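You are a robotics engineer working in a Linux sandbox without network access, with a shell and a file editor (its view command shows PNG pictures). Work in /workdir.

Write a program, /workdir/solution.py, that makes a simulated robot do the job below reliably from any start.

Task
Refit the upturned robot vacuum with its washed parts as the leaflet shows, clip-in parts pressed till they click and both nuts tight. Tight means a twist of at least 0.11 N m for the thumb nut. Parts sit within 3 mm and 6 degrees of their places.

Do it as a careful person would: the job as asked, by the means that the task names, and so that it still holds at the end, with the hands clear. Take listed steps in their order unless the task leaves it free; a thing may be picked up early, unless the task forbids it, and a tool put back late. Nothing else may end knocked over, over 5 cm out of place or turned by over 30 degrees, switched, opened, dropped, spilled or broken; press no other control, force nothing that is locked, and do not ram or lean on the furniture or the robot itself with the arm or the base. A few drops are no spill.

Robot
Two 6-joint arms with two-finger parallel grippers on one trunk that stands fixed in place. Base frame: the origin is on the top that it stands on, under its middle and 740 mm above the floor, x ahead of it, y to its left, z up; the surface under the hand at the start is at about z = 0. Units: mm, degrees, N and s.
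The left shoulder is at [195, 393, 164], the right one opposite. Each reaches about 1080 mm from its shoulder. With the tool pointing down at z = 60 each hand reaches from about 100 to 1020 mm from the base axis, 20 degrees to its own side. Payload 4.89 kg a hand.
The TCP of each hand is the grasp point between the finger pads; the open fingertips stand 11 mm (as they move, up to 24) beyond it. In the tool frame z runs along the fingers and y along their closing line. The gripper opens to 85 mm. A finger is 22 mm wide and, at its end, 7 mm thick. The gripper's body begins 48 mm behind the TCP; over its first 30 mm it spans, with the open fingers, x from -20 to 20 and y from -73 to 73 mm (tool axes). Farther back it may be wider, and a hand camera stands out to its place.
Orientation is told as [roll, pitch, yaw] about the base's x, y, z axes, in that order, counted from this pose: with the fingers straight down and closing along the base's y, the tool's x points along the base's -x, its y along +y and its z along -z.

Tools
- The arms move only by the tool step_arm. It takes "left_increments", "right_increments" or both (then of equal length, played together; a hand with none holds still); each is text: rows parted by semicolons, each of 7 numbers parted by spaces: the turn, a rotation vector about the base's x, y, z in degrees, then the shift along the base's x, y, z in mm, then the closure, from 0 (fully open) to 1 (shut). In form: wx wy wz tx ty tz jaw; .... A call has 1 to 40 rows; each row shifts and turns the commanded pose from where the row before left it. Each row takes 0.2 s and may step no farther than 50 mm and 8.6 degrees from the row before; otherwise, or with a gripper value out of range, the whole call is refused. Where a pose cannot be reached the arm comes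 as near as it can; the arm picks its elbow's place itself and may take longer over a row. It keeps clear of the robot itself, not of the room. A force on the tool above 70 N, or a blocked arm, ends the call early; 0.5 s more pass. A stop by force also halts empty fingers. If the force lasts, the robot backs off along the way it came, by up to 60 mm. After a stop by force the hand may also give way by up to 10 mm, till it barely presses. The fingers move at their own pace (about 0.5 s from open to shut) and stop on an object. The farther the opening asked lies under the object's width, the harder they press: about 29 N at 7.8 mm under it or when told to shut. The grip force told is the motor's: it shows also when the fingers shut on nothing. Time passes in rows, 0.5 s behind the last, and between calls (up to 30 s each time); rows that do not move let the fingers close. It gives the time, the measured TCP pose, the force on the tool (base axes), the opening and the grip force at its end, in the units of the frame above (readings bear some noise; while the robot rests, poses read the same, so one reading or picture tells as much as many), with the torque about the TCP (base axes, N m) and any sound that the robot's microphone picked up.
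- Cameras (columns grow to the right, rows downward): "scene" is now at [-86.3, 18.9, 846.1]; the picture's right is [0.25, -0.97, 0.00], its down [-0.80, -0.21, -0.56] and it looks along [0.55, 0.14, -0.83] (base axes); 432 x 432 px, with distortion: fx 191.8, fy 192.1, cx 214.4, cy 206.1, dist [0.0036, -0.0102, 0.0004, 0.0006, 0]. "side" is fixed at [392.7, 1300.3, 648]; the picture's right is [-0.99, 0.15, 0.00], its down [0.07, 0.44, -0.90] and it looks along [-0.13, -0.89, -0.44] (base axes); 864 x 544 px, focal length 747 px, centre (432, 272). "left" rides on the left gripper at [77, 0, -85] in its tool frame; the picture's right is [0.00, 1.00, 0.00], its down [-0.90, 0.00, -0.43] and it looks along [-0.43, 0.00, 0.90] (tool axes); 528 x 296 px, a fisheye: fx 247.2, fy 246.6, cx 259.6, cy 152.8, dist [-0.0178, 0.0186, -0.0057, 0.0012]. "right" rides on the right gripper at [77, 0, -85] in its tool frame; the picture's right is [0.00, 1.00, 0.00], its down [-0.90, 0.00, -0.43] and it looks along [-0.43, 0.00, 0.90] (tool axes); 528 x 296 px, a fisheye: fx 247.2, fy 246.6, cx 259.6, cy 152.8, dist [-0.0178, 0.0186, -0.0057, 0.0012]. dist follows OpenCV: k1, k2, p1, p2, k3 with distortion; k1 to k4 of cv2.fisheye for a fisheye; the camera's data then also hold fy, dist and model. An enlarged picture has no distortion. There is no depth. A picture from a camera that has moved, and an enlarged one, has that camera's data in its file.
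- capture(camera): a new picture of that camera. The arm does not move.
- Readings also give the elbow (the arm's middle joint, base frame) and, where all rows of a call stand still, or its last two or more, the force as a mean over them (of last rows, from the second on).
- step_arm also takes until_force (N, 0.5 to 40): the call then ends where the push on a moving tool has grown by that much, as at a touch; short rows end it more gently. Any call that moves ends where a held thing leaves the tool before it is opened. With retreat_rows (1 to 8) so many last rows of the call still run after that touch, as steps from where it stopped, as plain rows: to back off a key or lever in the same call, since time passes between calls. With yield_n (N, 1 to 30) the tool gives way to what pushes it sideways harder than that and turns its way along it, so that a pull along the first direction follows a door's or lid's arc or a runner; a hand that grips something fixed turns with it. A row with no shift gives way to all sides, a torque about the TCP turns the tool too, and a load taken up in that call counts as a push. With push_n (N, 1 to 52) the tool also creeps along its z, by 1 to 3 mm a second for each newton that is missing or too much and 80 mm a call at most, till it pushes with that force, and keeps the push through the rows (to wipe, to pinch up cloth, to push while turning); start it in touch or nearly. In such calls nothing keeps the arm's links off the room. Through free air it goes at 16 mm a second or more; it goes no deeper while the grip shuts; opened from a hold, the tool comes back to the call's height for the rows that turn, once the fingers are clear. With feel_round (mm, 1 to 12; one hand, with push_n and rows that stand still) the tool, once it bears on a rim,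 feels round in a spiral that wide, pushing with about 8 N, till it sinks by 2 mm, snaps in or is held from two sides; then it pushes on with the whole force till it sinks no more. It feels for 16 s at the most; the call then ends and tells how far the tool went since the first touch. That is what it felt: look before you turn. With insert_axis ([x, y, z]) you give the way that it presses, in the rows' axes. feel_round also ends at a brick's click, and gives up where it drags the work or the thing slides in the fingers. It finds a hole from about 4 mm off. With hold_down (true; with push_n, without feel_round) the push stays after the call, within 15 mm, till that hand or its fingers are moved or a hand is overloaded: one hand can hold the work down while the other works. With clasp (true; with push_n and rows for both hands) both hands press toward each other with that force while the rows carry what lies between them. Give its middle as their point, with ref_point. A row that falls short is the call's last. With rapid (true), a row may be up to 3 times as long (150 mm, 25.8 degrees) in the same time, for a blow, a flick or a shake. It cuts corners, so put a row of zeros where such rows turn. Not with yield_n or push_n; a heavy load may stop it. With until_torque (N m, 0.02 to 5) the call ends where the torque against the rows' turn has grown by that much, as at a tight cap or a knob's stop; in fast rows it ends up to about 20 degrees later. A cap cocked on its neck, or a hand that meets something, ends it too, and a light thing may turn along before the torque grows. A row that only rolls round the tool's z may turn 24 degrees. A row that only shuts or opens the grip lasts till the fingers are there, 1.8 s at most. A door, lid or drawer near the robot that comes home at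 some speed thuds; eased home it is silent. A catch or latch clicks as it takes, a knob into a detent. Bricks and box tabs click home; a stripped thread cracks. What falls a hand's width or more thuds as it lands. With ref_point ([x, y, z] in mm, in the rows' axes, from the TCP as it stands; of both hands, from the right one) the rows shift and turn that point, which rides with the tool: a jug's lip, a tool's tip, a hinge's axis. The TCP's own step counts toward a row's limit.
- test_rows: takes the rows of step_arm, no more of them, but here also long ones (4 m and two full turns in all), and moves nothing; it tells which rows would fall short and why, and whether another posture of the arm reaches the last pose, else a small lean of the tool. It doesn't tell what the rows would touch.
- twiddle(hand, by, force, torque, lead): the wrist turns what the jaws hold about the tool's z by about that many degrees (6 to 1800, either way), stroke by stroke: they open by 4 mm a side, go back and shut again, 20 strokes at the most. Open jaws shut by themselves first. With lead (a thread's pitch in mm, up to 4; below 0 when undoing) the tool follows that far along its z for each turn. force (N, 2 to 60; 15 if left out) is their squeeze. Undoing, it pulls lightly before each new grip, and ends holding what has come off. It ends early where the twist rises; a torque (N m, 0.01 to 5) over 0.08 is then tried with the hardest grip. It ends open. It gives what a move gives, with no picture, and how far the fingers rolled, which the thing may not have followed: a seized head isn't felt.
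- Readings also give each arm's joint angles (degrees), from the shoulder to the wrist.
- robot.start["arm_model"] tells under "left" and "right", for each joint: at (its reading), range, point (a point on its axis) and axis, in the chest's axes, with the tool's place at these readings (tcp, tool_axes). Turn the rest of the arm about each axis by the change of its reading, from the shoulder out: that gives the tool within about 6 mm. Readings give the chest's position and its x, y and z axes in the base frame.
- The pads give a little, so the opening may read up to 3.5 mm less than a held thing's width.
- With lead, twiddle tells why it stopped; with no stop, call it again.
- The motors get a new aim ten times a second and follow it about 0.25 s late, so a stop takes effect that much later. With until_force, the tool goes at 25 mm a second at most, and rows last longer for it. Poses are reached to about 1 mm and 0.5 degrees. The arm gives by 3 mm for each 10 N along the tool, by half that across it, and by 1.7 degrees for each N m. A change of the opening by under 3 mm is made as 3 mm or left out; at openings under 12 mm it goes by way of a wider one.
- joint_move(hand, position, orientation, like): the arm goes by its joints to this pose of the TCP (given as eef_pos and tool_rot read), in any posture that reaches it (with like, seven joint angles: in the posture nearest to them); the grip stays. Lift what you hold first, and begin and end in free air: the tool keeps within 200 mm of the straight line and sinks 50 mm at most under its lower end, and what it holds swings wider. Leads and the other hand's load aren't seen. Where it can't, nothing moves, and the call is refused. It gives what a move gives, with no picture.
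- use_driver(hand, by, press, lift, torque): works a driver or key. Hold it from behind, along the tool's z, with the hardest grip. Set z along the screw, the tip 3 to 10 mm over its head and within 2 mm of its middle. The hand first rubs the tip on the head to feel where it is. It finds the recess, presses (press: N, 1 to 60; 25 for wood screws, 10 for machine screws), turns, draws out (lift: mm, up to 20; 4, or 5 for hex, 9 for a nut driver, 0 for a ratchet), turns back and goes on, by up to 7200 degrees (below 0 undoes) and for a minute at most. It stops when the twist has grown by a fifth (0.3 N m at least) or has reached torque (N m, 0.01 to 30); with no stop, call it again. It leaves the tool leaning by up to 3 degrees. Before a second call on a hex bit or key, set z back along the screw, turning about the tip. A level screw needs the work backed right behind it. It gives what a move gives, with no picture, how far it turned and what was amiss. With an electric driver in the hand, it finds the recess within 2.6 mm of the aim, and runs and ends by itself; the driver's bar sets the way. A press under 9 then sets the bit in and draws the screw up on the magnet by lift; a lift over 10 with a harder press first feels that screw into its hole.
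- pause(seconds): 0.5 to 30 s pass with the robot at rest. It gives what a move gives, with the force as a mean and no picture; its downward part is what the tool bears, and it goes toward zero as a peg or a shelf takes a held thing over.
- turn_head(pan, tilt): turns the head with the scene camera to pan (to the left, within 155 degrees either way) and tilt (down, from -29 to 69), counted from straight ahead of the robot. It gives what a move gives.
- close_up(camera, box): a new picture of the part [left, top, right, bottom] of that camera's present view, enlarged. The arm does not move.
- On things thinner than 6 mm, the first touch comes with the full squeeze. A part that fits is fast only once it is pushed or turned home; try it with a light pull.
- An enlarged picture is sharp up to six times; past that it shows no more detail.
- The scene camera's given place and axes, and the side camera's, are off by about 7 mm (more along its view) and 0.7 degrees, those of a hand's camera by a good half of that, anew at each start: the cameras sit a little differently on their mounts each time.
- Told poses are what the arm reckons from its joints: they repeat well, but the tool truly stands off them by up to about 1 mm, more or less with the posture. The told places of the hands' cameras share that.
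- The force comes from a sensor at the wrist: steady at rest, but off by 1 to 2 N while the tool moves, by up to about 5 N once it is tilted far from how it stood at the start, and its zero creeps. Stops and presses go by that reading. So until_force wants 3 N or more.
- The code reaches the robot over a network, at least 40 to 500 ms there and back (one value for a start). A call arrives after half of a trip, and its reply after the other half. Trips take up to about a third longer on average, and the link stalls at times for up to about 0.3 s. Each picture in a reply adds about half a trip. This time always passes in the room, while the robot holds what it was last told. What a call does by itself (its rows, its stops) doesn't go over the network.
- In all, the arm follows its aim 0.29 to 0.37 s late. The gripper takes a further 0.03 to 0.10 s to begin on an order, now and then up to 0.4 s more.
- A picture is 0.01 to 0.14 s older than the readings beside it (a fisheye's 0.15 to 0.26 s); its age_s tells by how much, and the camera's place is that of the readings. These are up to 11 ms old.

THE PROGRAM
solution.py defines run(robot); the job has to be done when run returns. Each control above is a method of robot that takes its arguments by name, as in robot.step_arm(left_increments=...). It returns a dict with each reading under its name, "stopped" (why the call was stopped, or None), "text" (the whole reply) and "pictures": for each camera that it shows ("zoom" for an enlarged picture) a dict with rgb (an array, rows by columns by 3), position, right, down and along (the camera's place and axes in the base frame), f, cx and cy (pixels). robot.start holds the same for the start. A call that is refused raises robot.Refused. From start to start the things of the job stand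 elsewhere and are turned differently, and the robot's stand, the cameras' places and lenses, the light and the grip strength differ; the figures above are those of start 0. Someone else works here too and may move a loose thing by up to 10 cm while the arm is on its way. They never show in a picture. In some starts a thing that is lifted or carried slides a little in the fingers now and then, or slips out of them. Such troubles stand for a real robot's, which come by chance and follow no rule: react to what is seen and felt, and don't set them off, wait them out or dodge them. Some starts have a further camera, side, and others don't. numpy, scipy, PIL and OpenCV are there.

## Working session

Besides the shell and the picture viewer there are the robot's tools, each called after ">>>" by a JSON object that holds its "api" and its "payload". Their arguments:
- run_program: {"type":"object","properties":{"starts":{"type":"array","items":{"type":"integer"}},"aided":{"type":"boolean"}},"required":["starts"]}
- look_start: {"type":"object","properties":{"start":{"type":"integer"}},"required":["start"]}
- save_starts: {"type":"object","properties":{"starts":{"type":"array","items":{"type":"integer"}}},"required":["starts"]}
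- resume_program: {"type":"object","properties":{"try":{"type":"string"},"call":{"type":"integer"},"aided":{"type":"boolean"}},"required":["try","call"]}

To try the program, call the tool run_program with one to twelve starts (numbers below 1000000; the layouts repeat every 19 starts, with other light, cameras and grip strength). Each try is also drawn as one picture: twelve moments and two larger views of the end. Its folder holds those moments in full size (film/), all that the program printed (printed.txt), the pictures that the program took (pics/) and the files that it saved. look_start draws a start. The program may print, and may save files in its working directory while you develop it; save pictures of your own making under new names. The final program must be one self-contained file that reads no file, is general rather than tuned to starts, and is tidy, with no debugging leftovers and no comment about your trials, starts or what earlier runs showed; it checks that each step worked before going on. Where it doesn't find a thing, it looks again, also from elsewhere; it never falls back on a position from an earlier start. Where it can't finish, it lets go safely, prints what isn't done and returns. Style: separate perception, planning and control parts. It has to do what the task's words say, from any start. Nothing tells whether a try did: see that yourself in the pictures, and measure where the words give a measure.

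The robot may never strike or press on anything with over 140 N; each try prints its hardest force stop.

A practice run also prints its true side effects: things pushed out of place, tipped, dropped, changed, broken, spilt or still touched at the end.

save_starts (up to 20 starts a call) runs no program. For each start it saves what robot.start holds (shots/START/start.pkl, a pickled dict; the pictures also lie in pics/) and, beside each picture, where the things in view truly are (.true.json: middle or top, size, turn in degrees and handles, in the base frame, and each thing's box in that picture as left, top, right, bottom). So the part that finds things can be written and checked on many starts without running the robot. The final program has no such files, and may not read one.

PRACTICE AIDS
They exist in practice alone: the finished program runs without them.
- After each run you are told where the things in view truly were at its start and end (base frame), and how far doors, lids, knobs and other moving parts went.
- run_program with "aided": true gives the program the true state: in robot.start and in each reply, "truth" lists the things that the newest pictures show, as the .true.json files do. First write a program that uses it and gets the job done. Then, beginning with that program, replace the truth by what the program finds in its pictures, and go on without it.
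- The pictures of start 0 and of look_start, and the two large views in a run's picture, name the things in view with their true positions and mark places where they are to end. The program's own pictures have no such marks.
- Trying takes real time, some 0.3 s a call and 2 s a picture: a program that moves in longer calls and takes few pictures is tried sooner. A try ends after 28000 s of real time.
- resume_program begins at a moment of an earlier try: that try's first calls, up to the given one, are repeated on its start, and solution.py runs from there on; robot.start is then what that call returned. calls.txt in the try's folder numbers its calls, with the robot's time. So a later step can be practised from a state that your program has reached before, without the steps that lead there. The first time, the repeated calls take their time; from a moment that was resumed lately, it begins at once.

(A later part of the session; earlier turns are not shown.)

```bash
cd /workdir && wc -l src/*.py && cat src/10_geometry.py src/20_models.py
```

```text
  219 src/10_geometry.py
  190 src/20_models.py
  275 src/30_perception.py
  119 src/40_planning.py
  201 src/50_control.py
  167 src/55_scout.py
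  240 src/60_job.py
 1411 total
"""Refits the upturned robot vacuum with its washed parts, in the leaflet's order.

Units are mm, degrees and N. Poses are 4 x 4 matrices. The vacuum's frame stands on the table
under its middle, with x toward the castor; a part's frame is under its middle, turned as fitted.
"""
import re
from dataclasses import dataclass
from functools import cached_property

import cv2
import numpy as np
from scipy.spatial.transform import Rotation

# ======================================================================================
# Geometry
# ======================================================================================

X, Y, Z = np.eye(3)


def unit(v):
    return v / np.maximum(np.linalg.norm(v, axis=-1, keepdims=True), 1e-12)


def twist(six):
    """The pose given by a shift and a rotation vector."""
    pose = np.eye(4)
    pose[:3, :3] = cv2.Rodrigues(np.radians(np.asarray(six[3:], float)))[0]
    pose[:3, 3] = six[:3]
    return pose


def shift(x=0.0, y=0.0, z=0.0):
    return twist([x, y, z, 0, 0, 0])


def spin(axis, degrees):
    return twist([0, 0, 0, *(axis * degrees)])


def invert(pose):
    return np.linalg.inv(pose)


def carry(pose, points):
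    return points @ pose[:3, :3].T + pose[:3, 3]


def difference(a, b):
    """Shift and rotation vector, in the common frame's axes, that lead from pose a to pose b."""
    turn = Rotation.from_matrix(b[:3, :3] @ a[:3, :3].T).as_rotvec(degrees=True)
    return np.r_[b[:3, 3] - a[:3, 3], turn]


def stepped(pose, six):
    """The pose shifted, and turned about its own origin, in the common frame's axes."""
    result = twist([0, 0, 0, *six[3:]]) @ pose
    result[:3, 3] = pose[:3, 3] + six[:3]
    return result


def raised(pose, height):
    return shift(z=height) @ pose


def heading(pose):
    return np.degrees(np.arctan2(pose[1, 0], pose[0, 0]))


def tilt(pose):
    return np.degrees(np.arccos(np.clip(pose[2, 2], -1, 1)))


def wrap(angle, period=360):
    return (angle + period / 2) % period - period / 2


def level(pose):
    return shift(*pose[:3, 3]) @ spin(Z, heading(pose))


class Shape:
    """Boxes, drums and balls, with points on the edges that show in a picture."""

    def __init__(self):
        self.edges, self.boxes, self.drums, self.balls, self.spots = [], [], [], [], []

    def _edge(self, points, tangent, face1, face2, rounding, weight):
        ones = np.ones((len(points), 1))
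        self.edges.append(np.hstack([points, ones * tangent, ones * face1, ones * face2,
                                     ones * rounding, ones * weight]))

    def line(self, a, b, face1, face2, rounding=0.0, weight=1.0):
        a, b = np.array(a, float), np.array(b, float)
        count = int(np.clip(np.linalg.norm(b - a) / 3, 4, 20))
        along = (np.arange(count)[:, None] + 1) / (count + 1)
        self._edge(a + along * (b - a), unit(b - a), face1, face2, rounding, weight)
        return self

    def rim(self, x, y, z, size_x, size_y):
        """The upper edge of a rectangular pocket."""
        a, b = size_x / 2, size_y / 2
        for k in (1, -1):
            self.line([x + k * a, y - b, z], [x + k * a, y + b, z], Z, -k * X)
            self.line([x - a, y + k * b, z], [x + a, y + k * b, z], Z, -k * Y)
        return self

    def circle(self, centre, axis, radius, up=1, out=1, weight=1.0):
        u = unit(np.cross(axis, [0.3, 0.5, 0.8]))
        angles = np.linspace(0, 2 * np.pi, int(np.clip(2.5 * radius, 16, 160)), endpoint=False)[:, None]
        radial = np.cos(angles) * u + np.sin(angles) * np.cross(axis, u)
        self._edge(centre + radius * radial, np.cross(axis, radial), axis * up, radial * out, 0, weight)
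        return self

    def block(self, low, high):
        """A box that hides things but has no edges of its own."""
        low, high = np.array(low, float), np.array(high, float)
        self.boxes.append((np.minimum(low, high), np.maximum(low, high)))
        return self

    def box(self, x, y, size_x, size_y, bottom, top, rounding=0.8, foot=0.4):
        centre, half = np.array([x, y, (bottom + top) / 2]), np.array([size_x, size_y, top - bottom]) / 2
        self.block(centre - half, centre + half)
        core = np.diag(half - rounding)
        for i, j, k in ((0, 1, 2), (1, 2, 0), (2, 0, 1)):
            for a, b in ((1, 1), (1, -1), (-1, 1), (-1, -1)):
                offset = a * core[j] + b * core[k]
                weight = foot if offset[2] < 0 else 1.0
                if weight:
                    self.line(centre + offset - core[i], centre + offset + core[i],
                              a * np.eye(3)[j], b * np.eye(3)[k], rounding, weight)
        return self

    def drum(self, centre, axis, radius, start, end, weights=(0.4, 1.0), side=1.0):
        centre = np.array(centre, float)
        self.drums.append((centre, axis, radius, start, end, side))
        for place, up, weight in zip((start, end), (-1, 1), weights):
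            if weight:
                self.circle(centre + place * axis, axis, radius, up, 1, weight)
        return self

    def ball(self, centre, radius):
        self.balls.append((np.array(centre, float), radius))
        return self

    def paint(self, colour, points):
        """Notes points at which the shape shows a colour."""
        self.spots.append((colour, np.array(points, float)))
        return self

    def add(self, other, offset, above, weight):
        """Joins another shape to this one; only its edges above a height are kept."""
        edges = np.vstack(other.edges)
        edges[:, :3] += offset
        edges[:, 13] *= weight
        self.edges.append(edges[edges[:, 2] > above])
        self.boxes += [(low + offset, high + offset) for low, high in other.boxes]
        self.drums += [(centre + offset, *rest, weight * side) for centre, *rest, side in other.drums]
        self.balls += [(centre + offset, radius) for centre, radius in other.balls]
        return self

    @property
    def radius(self):
        return np.linalg.norm(np.vstack(self.edges)[:, :2], axis=1).max()

    def hides(self, points, eye, margin=-0.35):
        """Which points lie behind the shape, grown by the margin, as seen from the eye."""
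        ray, hidden = eye - points, np.zeros(len(points), bool)
        with np.errstate(all="ignore"):
            for low, high in self.boxes:
                a, b = (low - margin - points) / ray, (high + margin - points) / ray
                enter, leave = np.minimum(a, b).max(1), np.maximum(a, b).min(1)
                hidden |= (leave > enter) & (leave > 0) & (enter < 1)
            for centre, axis, radius, start, end, _ in self.drums:
                height, rise = (points - centre) @ axis, ray @ axis
                p, d = points - centre - np.outer(height, axis), ray - np.outer(rise, axis)
                dd, pd = (d * d).sum(1), (p * d).sum(1)
                root = np.sqrt(pd ** 2 - dd * ((p * p).sum(1) - (radius + margin) ** 2))
                a, b = (start - margin - height) / rise, (end + margin - height) / rise
                enter = np.maximum((-pd - root) / dd, np.minimum(a, b))
                leave = np.minimum((-pd + root) / dd, np.maximum(a, b))
                hidden |= (leave > enter) & (leave > 0) & (enter < 1)
            for centre, radius in self.balls:
                p = points - centre
                dd, pd = (ray * ray).sum(1), (p * ray).sum(1)
                hidden |= np.sqrt(pd ** 2 - dd * ((p * p).sum(1) - (radius + margin) ** 2)) > pd
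        return hidden

    def outline(self, eye):
        """Points, tangents and weights of the edges and silhouettes seen from the eye."""
        edges = np.vstack(self.edges)
        core, tangent, face1, face2 = (edges[:, i:i + 3] for i in (0, 3, 6, 9))
        sight, corner = unit(eye - core), unit(face1 + face2)
        facing1, facing2 = (sight * face1).sum(1), (sight * face2).sum(1)
        across = unit(np.cross(tangent, sight))
        across *= np.sign((across * corner).sum(1))[:, None]
        crease = (facing1 > 0) & (facing2 > 0)
        points = [core + edges[:, 12:13] * np.where(crease[:, None], corner, across)]
        tangents = [tangent]
        weights = [edges[:, 13] * np.where(crease, 0.6, 1.0) * (np.maximum(facing1, facing2) > 0.1)]
        for centre, axis, radius, start, end, weight in self.drums:
            toward = eye - centre - ((eye - centre) @ axis) * axis
            cosine, toward = radius / max(np.linalg.norm(toward), 1e-6), unit(toward)
            count = int(np.clip((end - start) / 2, 3, 24))
            along = np.linspace(start, end, count + 2)[1:-1, None] * axis
            for side in (1, -1) if cosine < 0.6 else ():
                radial = cosine * toward + side * np.sqrt(1 - cosine ** 2) * np.cross(axis, toward)
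                points.append(centre + radius * radial + along)
                tangents.append(np.tile(axis, (count, 1)))
                weights.append(np.full(count, weight))
        for centre, radius in self.balls:
            cosine, toward = radius / np.linalg.norm(eye - centre), unit(eye - centre)
            ring = Shape().circle(centre + radius * cosine * toward, toward, radius * np.sqrt(1 - cosine ** 2))
            points.append(ring.edges[0][:, :3])
            tangents.append(ring.edges[0][:, 3:6])
            weights.append(ring.edges[0][:, 13])
        points, tangents, weights = np.vstack(points), np.vstack(tangents), np.concatenate(weights)
        seen = (weights > 0) & ~self.hides(points, eye)
        return points[seen], tangents[seen], weights[seen]
# ======================================================================================
# The vacuum, its parts and the leaflet's order
# ======================================================================================

TRAY, TOP, LEDGE = 4.3, 66.0, 62.0      # heights of a tray's floor, the vacuum's underside and its ledges
ORIGIN = (0, 0, 0)

# Colours as logarithms against the grey of the bench: brightness, red over green, blue over green.
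DARK, WHITE, PALE = (-0.9, 0.0, 0.08), (0.15, 0.07, 0.0), (0.25, 0.05, -0.05)
BLUE, NAVY, SLATE = (-0.1, -0.12, 0.4), (-0.45, -0.5, 0.42), (-0.3, -0.1, 0.1)
GREEN, TEAL, YELLOW = (-0.4, -0.7, -0.55), (-0.6, -0.9, -0.05), (-0.35, 0.12, -1.2)
ORANGE, RED = (-0.35, 0.6, -0.8), (-0.65, 1.2, -0.3)


def grid(xs, ys, z):
    return [(x, y, z) for x in xs for y in ys]


def wreath(radius, z, count=8):
    angles = np.linspace(0, 2 * np.pi, count, endpoint=False)
    return np.c_[radius * np.cos(angles), radius * np.sin(angles), np.full(count, z)]


def vacuum_shape():
    shape = Shape().circle(TOP * Z, Z, 151.9, weight=0.4)
    shape.rim(-94, 0, TOP, 55.4, 115.4).rim(-94, 0, LEDGE, 45.4, 105.4)
    shape.rim(78, 0, TOP, 49.4, 85.4).rim(78, 0, LEDGE, 37.4, 71.4)
    shape.rim(0, 0, TOP, 93.4, 153.4).rim(127, 0, TOP, 11, 11)
    for k in (1, -1):
        shape.rim(21 * k, 0, LEDGE, 30.2, 129.4).rim(0, 112 * k, TOP, 77.4, 35.4)
        shape.rim(-79, 97 * k, TOP, 11, 11).rim(122.2, 35 * k, TOP + 0.3, 11.7, 18)
        shape.drum((89, 89 * k, 0), Z, 4, TOP, 91, (0.4, 0))
    return shape


def battery_shape():
    shape = Shape().box(0, 0, 36, 70, 0, 35.5).box(0, 0, 6, 28, 34.5, 48, foot=0)
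    return shape.paint(BLUE, grid((-12, 12), (-28, -20, 20, 28), 35.5))


def cover_shape():
    return Shape().box(0, 0, 48, 84, 0, 16).paint(DARK, grid((-18, 0, 18), (-35, 0, 35), 16))


def roller_shape(colour):
    shape = Shape().drum((0, 0, 14.2), Y, 14.15, -58, 58, (0.7, 0.7)).drum((0, 0, 14.2), Y, 7.7, -64, 64, (0.7, 0.7))
    return shape.paint(colour, grid((-5, 5), (-46, -23, 0, 23, 46), 26))


def guard_shape():
    shape = Shape()
    for k in (1, -1):
        shape.box(42 * k, 0, 8, 152, 0, 13.5).box(0, 72 * k, 92, 8, 0, 13.5)
    return shape.paint(TEAL, grid((-42, 42), (-55, -20, 20, 55), 13.5) + grid((-25, 25), (-72, 72), 13.5))


def drive_shape():
    shape = Shape().box(0, 0, 76, 34, 0, 27.3)
    shape.drum((0, 0, 25.2), Y, 26.3, -7, 7, (0.3, 0.3), 0.3).drum((0, 0, 25.2), Y, 16, -9.1, 9.1, (1, 1), 0)
    return shape.paint(DARK, grid((-32, 32), (-12, 0, 12), 27.3) + [(0, 0, 51)])


def cup_shape():
    shape = Shape().box(0, 0, 44, 104, 0, 36.8).rim(0, 0, 36.8, 38.4, 98.4)
    shape.box(0, 0, 38, 6, 35.4, 53.6, foot=0)
    return shape.paint(SLATE, grid((-10, 10), (-40, -20, 20, 40), 36.8))


def filter_shape(colour, width=36):
    return Shape().box(0, 0, width, 44, 0, 48.5).paint(colour, grid((-12, 0, 12), (-19.5, 19.5), 48.5))


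def lid_shape():
    return Shape().box(0, 0, 54, 114, 0, 19.5).paint(RED, grid((-22, 22), (-48, -16, 16, 48), 19.5))


def castor_shape():
    shape = Shape().drum(ORIGIN, Z, 14, 16.2, 27, (0.7, 0.7)).ball((0, 0, 29.2), 10.8)
    return shape.paint(WHITE, wreath(4, 39.6)).paint(DARK, wreath(12.7, 27))


def brush_shape():
    shape = Shape().drum(ORIGIN, Z, 13, 0, 14.5).circle(14.5 * Z, Z, 4.7, out=-1)
    for angle in (0, 120, 240):
        arm = spin(Z, angle)
        for k in (1, -1):
            shape.line(*carry(arm, np.array([[22, 2 * k, 3], [36, 4 * k, 3]])), Z, Z, weight=0.5)
        shape.paint(DARK, carry(arm, np.array([[28, 0, 3], [33, 0, 3]])))
    return shape.paint(ORANGE, wreath(9, 14.5))


def nut_shape():
    shape = Shape().drum(ORIGIN, Z, 12.55, 0, 12, (0.7, 1)).circle(12 * Z, Z, 4.4, out=-1, weight=0.7)
    return shape.paint(DARK, np.vstack([wreath(8, 12), wreath(1, 12, 3)]))


def disc_shape():
    shape = Shape().drum(ORIGIN, Z, 26, 17.25, 25.25, (0.7, 1)).drum(ORIGIN, Z, 9, 25.25, 31.7, (0.3, 0.3), 0.3)
    return shape.paint(WHITE, wreath(20, 25.25))


def pad_shape():
    shape = Shape().drum(ORIGIN, Z, 27, 4, 8.5, (1, 1)).drum(ORIGIN, Z, 24, 0, 11.6, (0, 0.3), 0)
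    return shape.circle(11.6 * Z, Z, 9.8, out=-1).paint(NAVY, wreath(18, 12))


def hand_shape(opening):
    """The fingers, in the tool's frame."""
    shape, half, tip = Shape(), opening / 2, fingertip(opening)
    for k in (1, -1):
        shape.block((-11, k * half, tip - 38), (11, k * (half + 7), tip))
        shape.block((-11, k * (half + 5), tip - 38), (11, k * (half + 14), tip - 9))
        shape.block((-14, k * (half + 5), -50), (14, k * (half + 26), tip - 30))
        shape.block((-20, 0, -80), (20, k * 73, tip - 52))
    return shape


def fingertip(opening):
    """How far the fingertips stand beyond the TCP."""
    return np.interp(opening, (0, 10, 25, 40, 55, 70, 85), (24.1, 24.3, 23.8, 22.7, 20.1, 16.5, 11.0))


@dataclass(frozen=True)
class Touch:
    """Where the fingertips go on a part."""
    tip: tuple          # in the part's frame
    turn: float         # of the closing line, from the part's y
    width: float        # between the pads


@dataclass(frozen=True, eq=False)
class Kind:
    name: str
    shape: Shape
    period: float           # the turn that brings the part onto itself; 0 if it is round
    grip: Touch
    push: Touch             # to press it home after letting go
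    entry: float = TOP      # height of its foot when it meets its guide
    clip: float = 0         # over so much of the way to its seat a clip resists
    floor: float = TOP      # the fingertips stay above this
    soft: bool = False
    leans: tuple = (0, 15, 30)
    turns: tuple = (0, 90, -90)     # of a round part's grip at its seat

    def squeezed(self, width):
        """Its shape between pads that stand this far apart."""
        return filter_shape(YELLOW, width) if self.soft else self.shape


BATTERY = Kind("battery pack", battery_shape(), 180, Touch((0, 0, 37), 90, 6), Touch((0, 0, 35.5), 90, 14), floor=55)
COVER = Kind("battery cover", cover_shape(), 180, Touch((0, 0, 6), 90, 48), Touch((0, 0, 16), 0, 20), clip=3)
GREEN_ROLLER, ORANGE_ROLLER = (
    Kind(name, roller_shape(colour), 180, Touch((0, 0, 9), 90, 28), Touch((0, 0, 28.3), 0, 30), LEDGE, floor=LEDGE)
    for name, colour in (("green roller", GREEN), ("orange roller", ORANGE)))
GUARD = Kind("roller guard", guard_shape(), 180, Touch((0, 72, 5.5), 0, 8), Touch((0, 0, 13.5), 90, 77), clip=2)
DRIVE = Kind("drive module", drive_shape(), 180, Touch((0, 0, 28.8), 0, 18), Touch((0, 0, 27.3), 0, 22), clip=17)
CUP = Kind("dust cup", cup_shape(), 180, Touch((0, 0, 38.3), 0, 6), Touch((0, 0, 53.6), 0, 0), floor=55)
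PLEATED, FOAM = (
    Kind(name, filter_shape(colour), 180, Touch((0, 0, 40.5), 90, 36), Touch((0, 0, 48.5), 0, 8), 77.5, soft=soft)
    for name, colour, soft in (("pleated filter", PALE, False), ("foam filter", YELLOW, True)))
LID = Kind("dust lid", lid_shape(), 180, Touch((0, 0, 7), 90, 54), Touch((0, 0, 19.5), 90, 32), clip=4.5)
CASTOR = Kind("castor", castor_shape(), 0, Touch((0, 0, 18.4), 0, 28), Touch((0, 0, 40), 0, 0), clip=3, leans=(0,))
BRUSH = Kind("side brush", brush_shape(), 120, Touch((0, 0, 6.5), 0, 26), Touch((0, 0, 14.5), 0, 12), 92, leans=(0,))
NUT = Kind("thumb nut", nut_shape(), 0, Touch((0, 0, 2.5), 0, 25), Touch((0, 0, 12), 0, 10), 92, leans=(0,))
DISC = Kind("mop disc", disc_shape(), 0, Touch((0, 0, 26.3), 0, 18), Touch((0, 0, 25.25), 0, 24), clip=3, leans=(0,))
PAD = Kind("mop pad", pad_shape(), 0, Touch((0, 0, 2), 0, 54), Touch((0, 0, 11.6), 90, 28), 82,
           leans=(0,), turns=(90, -90))

LEAFLET = (     # each part with its seat in the vacuum's frame
    (BATTERY, (78, 0, 24)),
    (COVER, (78, 0, LEDGE)),
    (GREEN_ROLLER, (-21, 0, 48.5)),
    (ORANGE_ROLLER, (21, 0, 48.5)),
    (GUARD, (0, 0, LEDGE)),
    (DRIVE, (0, -112, 39.4)),
    (DRIVE, (0, 112, 39.4)),
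    (CUP, (-94, 0, 24)),
    (PLEATED, (-94, -26, 27)),
    (FOAM, (-94, 26, 27)),
    (LID, (-94, 0, LEDGE)),
    (CASTOR, (127, 0, 49.6)),
    (BRUSH, (89, -89, TOP)),
    (BRUSH, (89, 89, TOP)),
    (NUT, (89, -89, 80.5)),
    (NUT, (89, 89, 80.5)),
    (DISC, (-79, -97, 48.75)),
    (DISC, (-79, 97, 48.75)),
    (PAD, (-79, -97, 74)),
    (PAD, (-79, 97, 74)),
)
```

```bash
cd /workdir && cat src/30_perception.py
```

```text
# ======================================================================================
# Perception
# ======================================================================================

DIRECTIONS = 8      # edge directions told apart in a search
RESTING = np.array([20, 20, 0.6, 0.2, 0.2, 10])     # how far a resting thing may be from a first guess
FINE = (2, 1.2, 0.8, 0.8)       # how far edges are looked for, step by step, round a good guess


def camera_pose(picture):
    pose = np.eye(4)
    u, _, vt = np.linalg.svd(np.array([picture["right"], picture["down"], picture["along"]]).T)
    pose[:3, :3], pose[:3, 3] = u @ vt, picture["position"]
    return pose


@dataclass
class Fit:
    pose: np.ndarray
    support: float      # share of the outline in view that shows as edges
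    amount: float       # number of outline points that do
    colour: float = 1.0

    @property
    def quality(self):
        return self.support * np.sqrt(self.colour) * min(1.0, self.amount / 20)


NOTHING = Fit(np.eye(4), 0, 0)


class View:
    """An enlarged picture from a hand's camera."""

    def __init__(self, picture, mount, distance, blockers):
        self.told = camera_pose(picture)
        self.camera = self.told @ twist(mount)
        self.focal, self.centre = picture["f"], np.array([picture["cx"], picture["cy"]]) - 0.5
        self.image = cv2.GaussianBlur(picture["rgb"].astype(np.float32), (0, 0), 0.8)
        self.size = np.array(self.image.shape[1::-1])
        self.scale = self.focal / distance
        self.blockers = list(blockers)      # shapes, with their poses, that stand before the camera
        self._likeness = {}

    @property
    def eye(self):
        return self.camera[:3, 3]

    def pixels(self, points):
        """Where points given in the camera's frame show."""
        return points[..., :2] / np.maximum(points[..., 2:], 1.0) * self.focal + self.centre

    def inside(self, pixels, margin=5):
        return ((pixels > margin) & (pixels < self.size - 1 - margin)).all(-1)

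    def free(self, points):
        """Which points of the room are in the picture and not behind a blocker."""
        seen = self.inside(self.pixels(carry(invert(self.camera), points)))
        for shape, pose in self.blockers:
            back = invert(pose)
            seen &= ~shape.hides(carry(back, points), carry(back, self.eye), 1.2)
        return seen

    def outline(self, shape, pose):
        points, tangents, weights = shape.outline(carry(invert(pose), self.eye))
        seen = self.free(carry(pose, points))
        return points[seen], tangents[seen], weights[seen]

    def normals(self, points, tangents):
        """Directions in the picture across edges that are given in the camera's frame."""
        return unit(self.pixels(points + 0.1 * tangents) - self.pixels(points))[:, ::-1] * [1, -1]

    def edges_near(self, pixels, normals, reach):
        """The likeliest edge within reach across each pixel, and its contrast."""
        steps = np.arange(-np.ceil(reach) - 1, np.ceil(reach) + 1.1, 0.5)
        across = pixels[:, None] + normals[:, None] * steps[:, None]
        profile = 0
        for along in (-3, -1.5, 0, 1.5, 3):
            at = (across + along * normals[:, None, ::-1] * [1, -1]).astype(np.float32)
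            profile = profile + cv2.remap(self.image, at[..., 0], at[..., 1], cv2.INTER_LINEAR,
                                          borderMode=cv2.BORDER_REPLICATE) / 5
        slope = np.linalg.norm(profile[:, 2:] - profile[:, :-2], axis=2)
        before, here, after = slope[:, :-2], slope[:, 1:-1], slope[:, 2:]
        contrast = here / (profile[:, 2:-2].mean(2) + 25) * ((here > before) & (here >= after))
        best = (np.sqrt(contrast) * np.exp(-0.5 * (steps[2:-2] / (0.6 * reach)) ** 2)).argmax(1)
        at = np.arange(len(best)), best
        between = 0.25 * (before[at] - after[at]) / np.minimum(before[at] - 2 * here[at] + after[at], -1e-6)
        return pixels + normals * (steps[2:-2][best] + np.clip(between, -0.5, 0.5))[:, None], contrast[at]

    @cached_property
    def ridges(self):
        """For each direction, how surely an edge runs close by."""
        light = self.image.mean(2, keepdims=True) + 25
        du, dv = (cv2.Sobel(self.image, cv2.CV_32F, a, 1 - a) / (8 * light) for a in (1, 0))
        field = cv2.GaussianBlur(np.dstack([(du * du - dv * dv).sum(2), (2 * du * dv).sum(2)]), (0, 0), 0.8)
        power = np.linalg.norm(field, axis=2) + 1e-9
        strength = power / (power + 0.03 ** 2) * (power / cv2.dilate(power, np.ones((3, 3)))) ** 4
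        width = 2 * int(round(1.2 * self.scale)) + 1
        kernel = cv2.getStructuringElement(cv2.MORPH_ELLIPSE, (width, width))
        layers = []
        for angle in np.arange(DIRECTIONS) * 2 * np.pi / DIRECTIONS:
            agreement = np.maximum(field @ np.float32([np.cos(angle), np.sin(angle)]) / power, 0) ** 3
            layers.append(cv2.GaussianBlur(cv2.dilate(strength * agreement, kernel), (0, 0), 0.6 * self.scale))
        return np.array(layers)

    @cached_property
    def tone(self):
        """Brightness, red over green and blue over green, all against the picture's grey."""
        logs = np.log(cv2.GaussianBlur(self.image, (0, 0), 1.0) + 8)
        sample = logs[::4, ::4].reshape(-1, 3)
        logs -= np.median(sample[sample.min(1) >= np.percentile(sample.min(1), 45)], axis=0)
        return np.dstack([logs.mean(2), logs[..., 0] - logs[..., 1], logs[..., 2] - logs[..., 1]])

    def likeness(self, colour):
        if colour not in self._likeness:
            leeway = 0.1 + 0.3 * np.hypot(*colour[1:])
            gap = (self.tone - colour) / (0.4, leeway, leeway)
            self._likeness[colour] = np.exp(-0.5 * (gap ** 2).sum(2))
        return self._likeness[colour]

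    def sample(self, layers, which, points, offsets):
        """Values of the layers where the points show after each offset; all in the camera's frame."""
        x, y, z = (np.float32(points[:, i]) + np.float32(offsets[:, i, None]) for i in range(3))
        z = np.float32(self.focal) / np.maximum(z, 1)
        u = np.clip(x * z + np.float32(self.centre[0] + 0.5), 0, self.size[0] - 1).astype(np.int32)
        v = np.clip(y * z + np.float32(self.centre[1] + 0.5), 0, self.size[1] - 1).astype(np.int32)
        return layers.ravel()[(which * self.size[1] + v) * self.size[0] + u]

    def colour_match(self, shape, pose, offsets=np.zeros((1, 3))):
        """How well the shape's colours show at the pose, shifted by each offset."""
        back, values = invert(self.camera), []
        for colour, spots in shape.spots:
            points = carry(pose, spots)
            if len(offsets) == 1:
                points = points[self.free(points)]
            values.append(self.sample(self.likeness(colour), 0, carry(back, points), offsets @ back[:3, :3].T))
        values = np.hstack(values + [np.full((len(offsets), 1), 0.8)])
        return values.mean(1)

    def match(self, shape, pose, offsets, masked=False):
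        """How well the shape shows at the pose, shifted by each offset."""
        points, tangents, weights = (self.outline(shape, pose) if masked
                                     else shape.outline(carry(invert(pose), self.eye)))
        if len(points) < 8:
            return np.zeros(len(offsets))
        some = np.linspace(0, len(points) - 1, min(len(points), 80)).astype(int)
        back = invert(self.camera)
        seen = back @ pose
        points, weights = carry(seen, points[some]), weights[some]
        normals = self.normals(points, tangents[some] @ seen[:3, :3].T)
        which = np.round(np.arctan2(normals[:, 1], normals[:, 0]) * DIRECTIONS / np.pi).astype(int) % DIRECTIONS
        edges = self.sample(self.ridges, which, points, offsets @ back[:3, :3].T) @ weights / weights.sum()
        return edges * np.sqrt(self.colour_match(shape, pose, offsets))


class Trace:
    """A shape's outline, paired with the edges found near it in one view."""

    def __init__(self, view, shape, pose, reach):
        self.view = view
        self.points, tangents, self.weights = view.outline(shape, pose)
        self.count = self.weights.sum()
        if not len(self.points):
            self.found = self.normals = np.zeros((0, 2))
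            self.scale = 1.0
            return
        seen = invert(view.camera) @ pose
        points = carry(seen, self.points)
        self.scale = view.focal / np.median(points[:, 2])
        self.normals = view.normals(points, tangents @ seen[:3, :3].T)
        self.found, contrast = view.edges_near(view.pixels(points), self.normals, max(2.0, reach * self.scale))
        self.weights = self.weights * np.clip((contrast - 0.015) / 0.03, 0, 1)

    def misfit(self, seen):
        """Distances in mm from the outline to its edges, for a pose in the camera's frame."""
        return ((self.view.pixels(carry(seen, self.points)) - self.found) * self.normals).sum(1) / self.scale

    def fit(self, pose):
        close = np.abs(self.misfit(invert(self.view.camera) @ pose)) < 0.35 + 0.6 / self.scale
        amount = (self.weights * close).sum()
        return Fit(pose, amount / max(self.count, 1e-6), amount)


def adjust(traces, seen_from, values, spreads, reach):
    """One robust least-squares step; seen_from(values) gives each trace's pose in its camera's frame."""
    def misfit(v):
        return np.concatenate([trace.misfit(pose) for trace, pose in zip(traces, seen_from(v))])

    start = misfit(values)
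    slopes = np.array([(misfit(values + 1e-3 * e) - start) / 1e-3 for e in np.eye(len(values))]).T
    trust = np.concatenate([trace.weights for trace in traces]) / 0.4 ** 2
    step = np.zeros(len(values))
    for _ in range(4):
        weights = trust / (1 + ((start + slopes @ step) / max(0.15, 0.25 * reach)) ** 2)
        step = -np.linalg.solve(slopes.T @ (slopes * weights[:, None]) + np.diag(1 / spreads ** 2),
                                slopes.T @ (weights * start) + values / spreads ** 2)
    return values + step


def refine(view, shape, guess, spreads=RESTING, frame=None, reaches=(3, 2, 1.2, 0.8), start=None):
    """Fits the shape's pose to the picture's edges. The spreads count in the axes of the frame."""
    frame = shift(*guess[:3, 3]) if frame is None else frame
    rest, back = invert(frame) @ guess, invert(view.camera)
    values = np.zeros(6) if start is None else difference(np.eye(4), invert(frame) @ start @ invert(rest))
    for reach in reaches:
        trace = Trace(view, shape, frame @ twist(values) @ rest, reach)
        values = adjust([trace], lambda v: [back @ frame @ twist(v) @ rest], values, spreads, reach)
    fit = trace.fit(frame @ twist(values) @ rest)
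    fit.colour = view.colour_match(shape, fit.pose)[0]
    return fit


def peaks(found, count, apart, pose_of=lambda item: item):
    """The best of the scored items, no two closer than the given distance."""
    best = []
    for _, item in sorted(found, key=lambda pair: -pair[0]):
        if all(np.linalg.norm(pose_of(item)[:3, 3] - pose_of(other)[:3, 3]) > apart for other in best):
            best.append(item)
            if len(best) == count:
                break
    return best


def search(view, shape, period, centre, span, count=5, yaw=0.0):
    """Fits of a shape that rests on the level of the centre, within the span round it; best first."""
    pitch, tile = 2.5, 80
    steps = np.arange(-tile / 2, tile / 2, pitch)
    offsets = np.array(grid(steps, steps, 0))
    turns = yaw + np.linspace(0, period, int(np.radians(period) * shape.radius / 3.5) + 1, endpoint=False)
    tiles = np.arange(-np.ceil(span / tile - 0.5), np.ceil(span / tile - 0.5) + 1) * tile
    found = []
    for middle in centre + np.array(grid(tiles, tiles, 0)):
        pixels = view.pixels(carry(invert(view.camera), middle + offsets))
        some = offsets[view.inside(pixels) & (np.abs(middle + offsets - centre).max(1) <= span)]
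        for turn in turns if len(some) > 1 else ():
            pose = shift(*middle) @ spin(Z, turn)
            scores = view.match(shape, pose, some)
            found += [(scores[i], shift(*some[i]) @ pose) for i in np.argsort(-scores)[:3 if period else 60]]
    fits = [refine(view, shape, pose) for pose in peaks(found, 12, 6)]
    return peaks([(fit.quality, fit) for fit in fits], count, 18, lambda fit: fit.pose)


def calibrate(views, poses, shape):
    """A camera's error on its mount, from views of the vacuum and its pose in each of them."""
    told, vacuum = [view.told for view in views], raised(level(poses[0]), -poses[0][2, 3])
    spreads = np.r_[[5, 5, 5, 0.6, 0.6, 0.6], [20, 20, 0.5, 0.05, 0.05, 5],
                    np.tile([0.4, 0.4, 0.4, 0.08, 0.08, 0.08], len(views))]

    def seen_from(v):
        return [invert(stepped(camera @ twist(v[:6]), v[12 + 6 * i:18 + 6 * i])) @ stepped(vacuum, v[6:12])
                for i, camera in enumerate(told)]

    traces = [Trace(view, shape, pose, 0.8) for view, pose in zip(views, poses)]
    values = np.zeros(len(spreads))
    for reach in (40, 10, 3, 1, 0.6, 0.6):
        values = adjust(traces, seen_from, values, spreads, reach)
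    strays = np.abs(values[12:]).reshape(-1, 6)[:, :3].max()
    return values[:6], level(stepped(vacuum, values[6:12])), strays


def fit_in_fingers(view, shape, expected, pinch, start=None):
    """Fits a part that may slide and swing between the pads; pinch is the tool's frame at the fingertips."""
    return refine(view, shape, expected, np.array([8, 0.6, 8, 0.8, 15, 0.8]), pinch, FINE, start)


def search_in_fingers(view, shape, expected, pinch):
    """The same for a part that has slid far. Of two poses that look alike, the nearer one is taken."""
    offsets = np.array([(x, 0, z) for x in np.arange(-14, 15, 1.5) for z in np.arange(-4, 20, 1.5)]) @ pinch[:3, :3].T
    found = []
    for turn in range(-60, 61, 3):
        pose = pinch @ spin(Y, turn) @ invert(pinch) @ expected
        scores = view.match(shape, pose, offsets, masked=True)
        found.append((scores.max(), shift(*offsets[scores.argmax()]) @ pose))
    fits = [fit_in_fingers(view, shape, expected, pinch, start) for start in [expected] + peaks(found, 6, 1.0)]
    return max(fits, key=lambda fit: fit.support - 0.003 * np.abs(difference(expected, fit.pose)).max())
```

```bash
cd /workdir && cat src/40_planning.py src/50_control.py
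```

```text
# ======================================================================================
# Planning
# ======================================================================================

DOWN = spin(Y, 180)     # the tool with its fingers straight down, closing along y
CLEAR = 112.0           # fingers and parts travel with their lowest point this high
LOOKOUT = 72.0          # a part is looked at from this high over its grip
FEET = {"left": np.array([60, 420]), "right": np.array([60, -420])}     # where the arms stand


def tool_pose(position, yaw=0.0, lean=0.0):
    """A lean tips the wrist away from the camera's side."""
    return shift(*position) @ spin(Z, yaw) @ spin(Y, lean) @ DOWN


def tool_yaw(pose):
    return np.degrees(np.arctan2(-pose[0, 1], pose[1, 1]))


def touching(touch, turn=0.0, lean=0.0):
    """The tool's pose, in a part's frame, that puts the fingertips at their place."""
    corner = 11 * abs(np.sin(np.radians(lean)))
    return tool_pose(touch.tip + corner * Z, touch.turn + turn, lean) @ shift(z=-fingertip(touch.width))


def symmetries(kind, pose):
    """The poses in which the part looks as it does in this one."""
    return [pose @ spin(Z, turn) for turn in np.arange(0, 360, kind.period or 30)]


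def awkwardness(tool):
    """Grows with the tool's lean and as the camera swings away from the robot's side."""
    lean = np.degrees(np.arccos(np.clip(-tool[2, 2], -1, 1)))
    return lean + 0.05 * abs(tool_yaw(tool)) + 10 * (abs(tool_yaw(tool)) > 110)


def tool_choices(kind, touch, pose):
    """Pairs of a part's pose and the tool's pose in its frame, the easiest first."""
    choices = {}
    for part in symmetries(kind, pose):
        for flip in (0, 180):
            for lean in kind.leans:
                hold = touching(touch, flip, lean)
                choices.setdefault(tuple(np.round(part @ hold, 2).ravel()), (part, hold))
    return sorted(choices.values(), key=lambda pair: awkwardness(pair[0] @ pair[1]))


def seat_choices(kind, seat, held):
    """Poses of a held part at its seat, the easiest first; held is its pose in the tool's frame."""
    if kind.period:
        choices = symmetries(kind, seat)
    else:
        choices = [seat @ spin(Z, turn - tool_yaw(invert(held))) for turn in kind.turns]
    return sorted(choices, key=lambda pose: awkwardness(pose @ invert(held)))


def dragging_choices(kind, pose):
    """Tool poses that put the fingertips on top of a flat part, the easiest first."""
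    point = carry(pose, np.array([8, 0, kind.push.tip[2]]))
    return [touching(Touch(point + offset * Y, yaw, 14), 0, lean)
            for offset in (0, -15) for lean in (15, 30) for yaw in (-45, -30, -60, 0)]


def turned_like(kind, pose, other):
    """Of the poses in which the part looks the same, the one turned most like the other pose."""
    gap = heading(other) - heading(pose)
    return pose @ spin(Z, gap - wrap(gap, kind.period) if kind.period else gap)


def centred(tool, part, hold):
    """Where a part ends up when fingers shut on it: in their middle and square to them."""
    slack = (invert(tool) @ part @ hold)[:3, 3]
    return tool @ shift(slack[0], 0, slack[2]) @ invert(hold)


def hovering(kind, goal, held):
    """The tool's pose from which the camera sees a held part and its seat."""
    tool = goal @ invert(held)
    return shift(*20 * unit(-tool[:3, 0] * [1, 1, 0])) @ raised(tool, max(CLEAR, kind.entry + 40) - goal[2, 3])


def lowest_tip(tool, opening):
    return carry(tool, np.array(grid((-11, 11), (0,), fingertip(opening))))[:, 2].min()


def sides_by_ease(point):
    """Both sides; the right one comes first unless only the left hand gets there upright."""
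    upright = {side: 255 < np.linalg.norm(point[:2] - foot) < 870 for side, foot in FEET.items()}
    return ("left", "right") if upright["left"] and not upright["right"] else ("right", "left")


def straight(start, goal, stride, swing, middle_yaw):
    """Poses on the way to the goal; the tool's yaw stays within half a turn of the middle yaw."""
    yaws = [middle_yaw + wrap(tool_yaw(pose) - middle_yaw) for pose in (start, goal)]
    first, last = (stepped(pose, np.r_[0, 0, 0, 0, 0, -yaw]) for pose, yaw in zip((start, goal), yaws))
    change = difference(first, last)
    turn = np.hypot(yaws[1] - yaws[0], np.linalg.norm(change[3:]))
    count = int(np.ceil(max(np.linalg.norm(change[:3]) / stride, turn / swing, 1)))
    return [stepped(stepped(first, t * change), np.r_[0, 0, 0, 0, 0, yaws[0] + t * (yaws[1] - yaws[0])])
            for t in np.arange(1, count + 1) / count]


def over_and_down(start, goal, hang):
    """Corners of a way that crosses above everything; hang is how far things reach below the TCP."""
    height = CLEAR + hang
    if np.linalg.norm(goal[:2, 3] - start[:2, 3]) < 8 and np.abs(difference(start, goal)[3:]).max() < 8:
        return [goal]
    up, over = (raised(pose, max(0.0, height - pose[2, 3])) for pose in (start, goal))
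    return [pose for pose, low in ((up, start), (over, goal)) if low[2, 3] < height] + [goal]


def tool_by_joints(model, chest, joints):
    """The tool's pose for these joint angles."""
    pose = np.eye(4)
    for angle, at, point, axis in zip(joints, model["at"], model["point"], model["axis"]):
        pose = pose @ shift(*point) @ spin(np.array(axis), angle - at) @ invert(shift(*point))
    tool = shift(*model["tcp"])
    tool[:3, :3] = Rotation.from_matrix(np.array(model["tool_axes"]).T).as_matrix()
    return shift(*chest) @ pose @ tool
# ======================================================================================
# Control
# ======================================================================================

WIDEST = 85.0


class Setback(Exception):
    """Something did not go as planned; the step may be tried again."""


class Hand:
    """One arm with its gripper and its camera."""

    def __init__(self, robot, side):
        self.robot, self.side, self.reply = robot, side, robot.start
        self.aim, self.opening = self.pose, WIDEST      # what the arm and the fingers were last told
        self.middle_yaw = 45 if side == "right" else -45
        self.model, self.chest = robot.start["arm_model"][side], robot.start["chest position"]
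        self.lens = robot.start["pictures"][side]
        self.socket = invert(self.pose) @ camera_pose(self.lens)
        self.mount = None           # the camera's error on its socket, once measured
        self.load, self.clicks = None, 0

    def reading(self, name):
        return self.reply[f"{self.side}_{name}"]

    @property
    def pose(self):
        roll, pitch, yaw = self.reading("tool_rot")
        return shift(*self.reading("eef_pos")) @ spin(Z, yaw) @ spin(Y, pitch) @ spin(X, roll) @ DOWN

    @property
    def width(self):
        return self.reading("grip_width")

    @property
    def hang(self):
        """How far the fingers or their load reach below the TCP."""
        return self.load.hang if self.load else 30.0

    @property
    def pinch(self):
        """The tool's frame, moved out to where the fingertips hold a part."""
        return self.pose @ shift(z=fingertip(self.width) - 5)

    def _way(self, corners, stride, swing):
        poses = [self.aim]
        for corner in corners:
            poses += straight(poses[-1], corner, stride, swing, self.middle_yaw)
        return poses[1:]

    def _rows(self, poses, opening):
        aim, rows = self.aim, []
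        for pose in poses:
            step = np.round(difference(aim, pose), 1)
            aim = stepped(aim, step)
            rows.append(" ".join(f"{v:.1f}" for v in (*step[3:], *step[:3])) + f" {1 - opening / WIDEST:.3f}")
        return {f"{self.side}_increments": "; ".join(rows)}, aim

    def _hear(self, reply):
        self.reply = reply
        self.clicks += any(sound in reply.get("heard", "") for sound in ("snap", "click"))
        if reply["stopped"]:
            self.aim = self.pose
        return reply["stopped"]

    def play(self, poses, **options):
        """Goes through the poses, one in each row. Returns why it was stopped, if it was."""
        while poses:
            rows, aim = self._rows(poses[:40], self.opening)
            reply = self.robot.step_arm(**rows, **options)
            self.aim = aim
            stopped = self._hear(reply)
            if not stopped:
                poses = poses[40:]
            elif "left the tool" not in stopped:
                return stopped
            elif self.load:
                raise Setback(f"the {self.load.kind.name} slipped in the fingers")
            else:       # fingertips that push on a part can pass for a grip
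                row = int(re.search(r"row (\d+)", stopped + " row 1").group(1))
                poses = self._way(poses[row:row + 1], 10, 4) + poses[row + 1:]
        return None

    def can_go(self, corners, opening=None):
        rows, _ = self._rows(self._way(corners, 1000, 45), self.opening if opening is None else opening)
        return "fall short" not in self.robot.test_rows(**rows)["text"]

    def go(self, *corners, stride=35):
        """Moves through free air and comes to rest."""
        way = self._way(corners, stride, 8)
        stopped = self.play(way + way[-1:] * 2)
        if stopped or np.abs(difference(self.pose, corners[-1])).max() > 12:
            self.aim = self.pose
            raise Setback(f"the {self.side} arm did not get there: {stopped or 'out of reach'}")
        self.trim(0.8, 0.4)

    def trim(self, distance, angle):
        """Takes out what the tool stands off its aim by more than this."""
        goal = self.aim
        for _ in range(2):
            error = difference(self.aim, self.pose)
            error *= np.abs(error) > np.repeat([distance, angle], 3)
            if error.any():
                self.aim = stepped(self.aim, error)
                self.play(self._way([goal], 10, 4) + [goal])

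    def rise(self, height, stride=8):
        self.go(raised(self.aim, height), stride=stride)

    def slide(self, goal):
        """Moves slowly, in touch with something."""
        self.play(self._way([goal], 5, 8))

    def route(self, goal):
        return over_and_down(self.aim, goal, self.hang)

    def travel(self, goal):
        self.go(*self.route(goal))

    def feel(self, legs, force):
        """Moves on by legs of (goal, stride) till the push has grown by the force. Tells whether it did."""
        poses = [self.aim]
        for goal, stride in legs:
            poses += straight(poses[-1], goal, stride, 3, self.middle_yaw)
        stopped = self.play(poses[1:], until_force=force)
        if stopped:
            here = self.pose[:3, 3]
            nearest = min(poses, key=lambda pose: np.linalg.norm(pose[:3, 3] - here))
            along = unit(poses[-1][:3, 3] - poses[0][:3, 3])
            self.aim = shift(*along * ((here - nearest[:3, 3]) @ along)) @ nearest
        return stopped is not None

    def press(self, force, way):
        """Presses straight down, over this way and the arm's give at the most."""
        return self.feel([(raised(self.aim, -way - 0.5 * force), 1)], force)

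    def feel_round(self):
        """Circles on a rim, pressing lightly, till what is held sinks in."""
        self.play([self.aim] * 2, push_n=8, feel_round=2.5, insert_axis=[0, 0, -1])
        self.aim = self.pose

    def twiddle(self, torque, lead):
        """Screws on what the fingers hold. Returns how far they rolled, and why they stopped."""
        reply = self.robot.twiddle(hand=self.side, by=1800, force=15, torque=torque, lead=lead)
        stopped = self._hear(reply)
        self.aim, self.opening = self.pose, self.width
        return reply.get("fingers rolled", 0), stopped

    def spread(self, opening):
        self.opening = float(np.clip(opening, 0, WIDEST))
        self.play([self.aim] * 2)

    def swing(self, joints):
        """Goes to a posture along a straight line of joint angles."""
        now = np.array(self.reading("joint angles"))
        poses = [tool_by_joints(self.model, self.chest, now + t * (joints - now)) for t in np.linspace(0, 1, 31)]
        offset = difference(poses[0], self.aim)
        self.play(self._way([stepped(pose, offset) for pose in poses[1:]], 45, 8))
        self.aim = self.pose

    def gaze(self, point, distance, yaw, lean):
        """The tool's pose from which the camera sees the point clear of the fingers."""
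        tool = tool_pose(ORIGIN, yaw, lean)
        return shift(*(point - carry(tool @ self.socket, distance * unit(Z - 0.12 * Y)))) @ tool

    def look(self, point, span):
        """An enlarged picture of what lies within the span round the point."""
        x, y, z = carry(invert(self.pose @ self.socket), point)
        distance, lens = np.linalg.norm([x, y, z]), self.lens
        middle = (lens["cx"], lens["cy"]) + lens["f"] * np.arctan2(np.hypot(x, y), z) * unit(np.array([x, y]))
        half = max(44, lens["f"] * np.arctan2(span, distance))
        limit = np.array(lens["rgb"].shape[1::-1]) - 1
        box = np.r_[np.clip(middle - half, 0, limit - 88), np.clip(middle + half, 88, limit)]
        picture = self.robot.close_up(camera=self.side, box=[int(v) for v in box])["pictures"]["zoom"]
        mount = np.zeros(6) if self.mount is None else self.mount
        return View(picture, mount, distance, [(hand_shape(self.width), self.pose)])


class Crew:
    """Both hands. One works at a time while the other is folded away over the trunk."""

    READY = {"left": tool_pose((400, 450, 330)), "right": tool_pose((400, -450, 330))}
    READY_JOINTS = np.array([-28, -25, 0, 112, 87, 90, -28])
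    AWAY_JOINTS = np.array([75, -45, 0, 90, 45, 90, 0])

    def __init__(self, robot):
        self.hands = {side: Hand(robot, side) for side in ("left", "right")}
        self.active, self.away = self.hands["left"], None

    def call(self, side):
        """The hand of that side, with the other one out of its way."""
        hand, other = self.hands[side], self.active
        if hand is not other:
            other.travel(self.READY[other.side])
            other.swing(self.AWAY_JOINTS)
            if hand is self.away:
                hand.swing(self.READY_JOINTS)
            self.active, self.away = hand, other
        return hand
```

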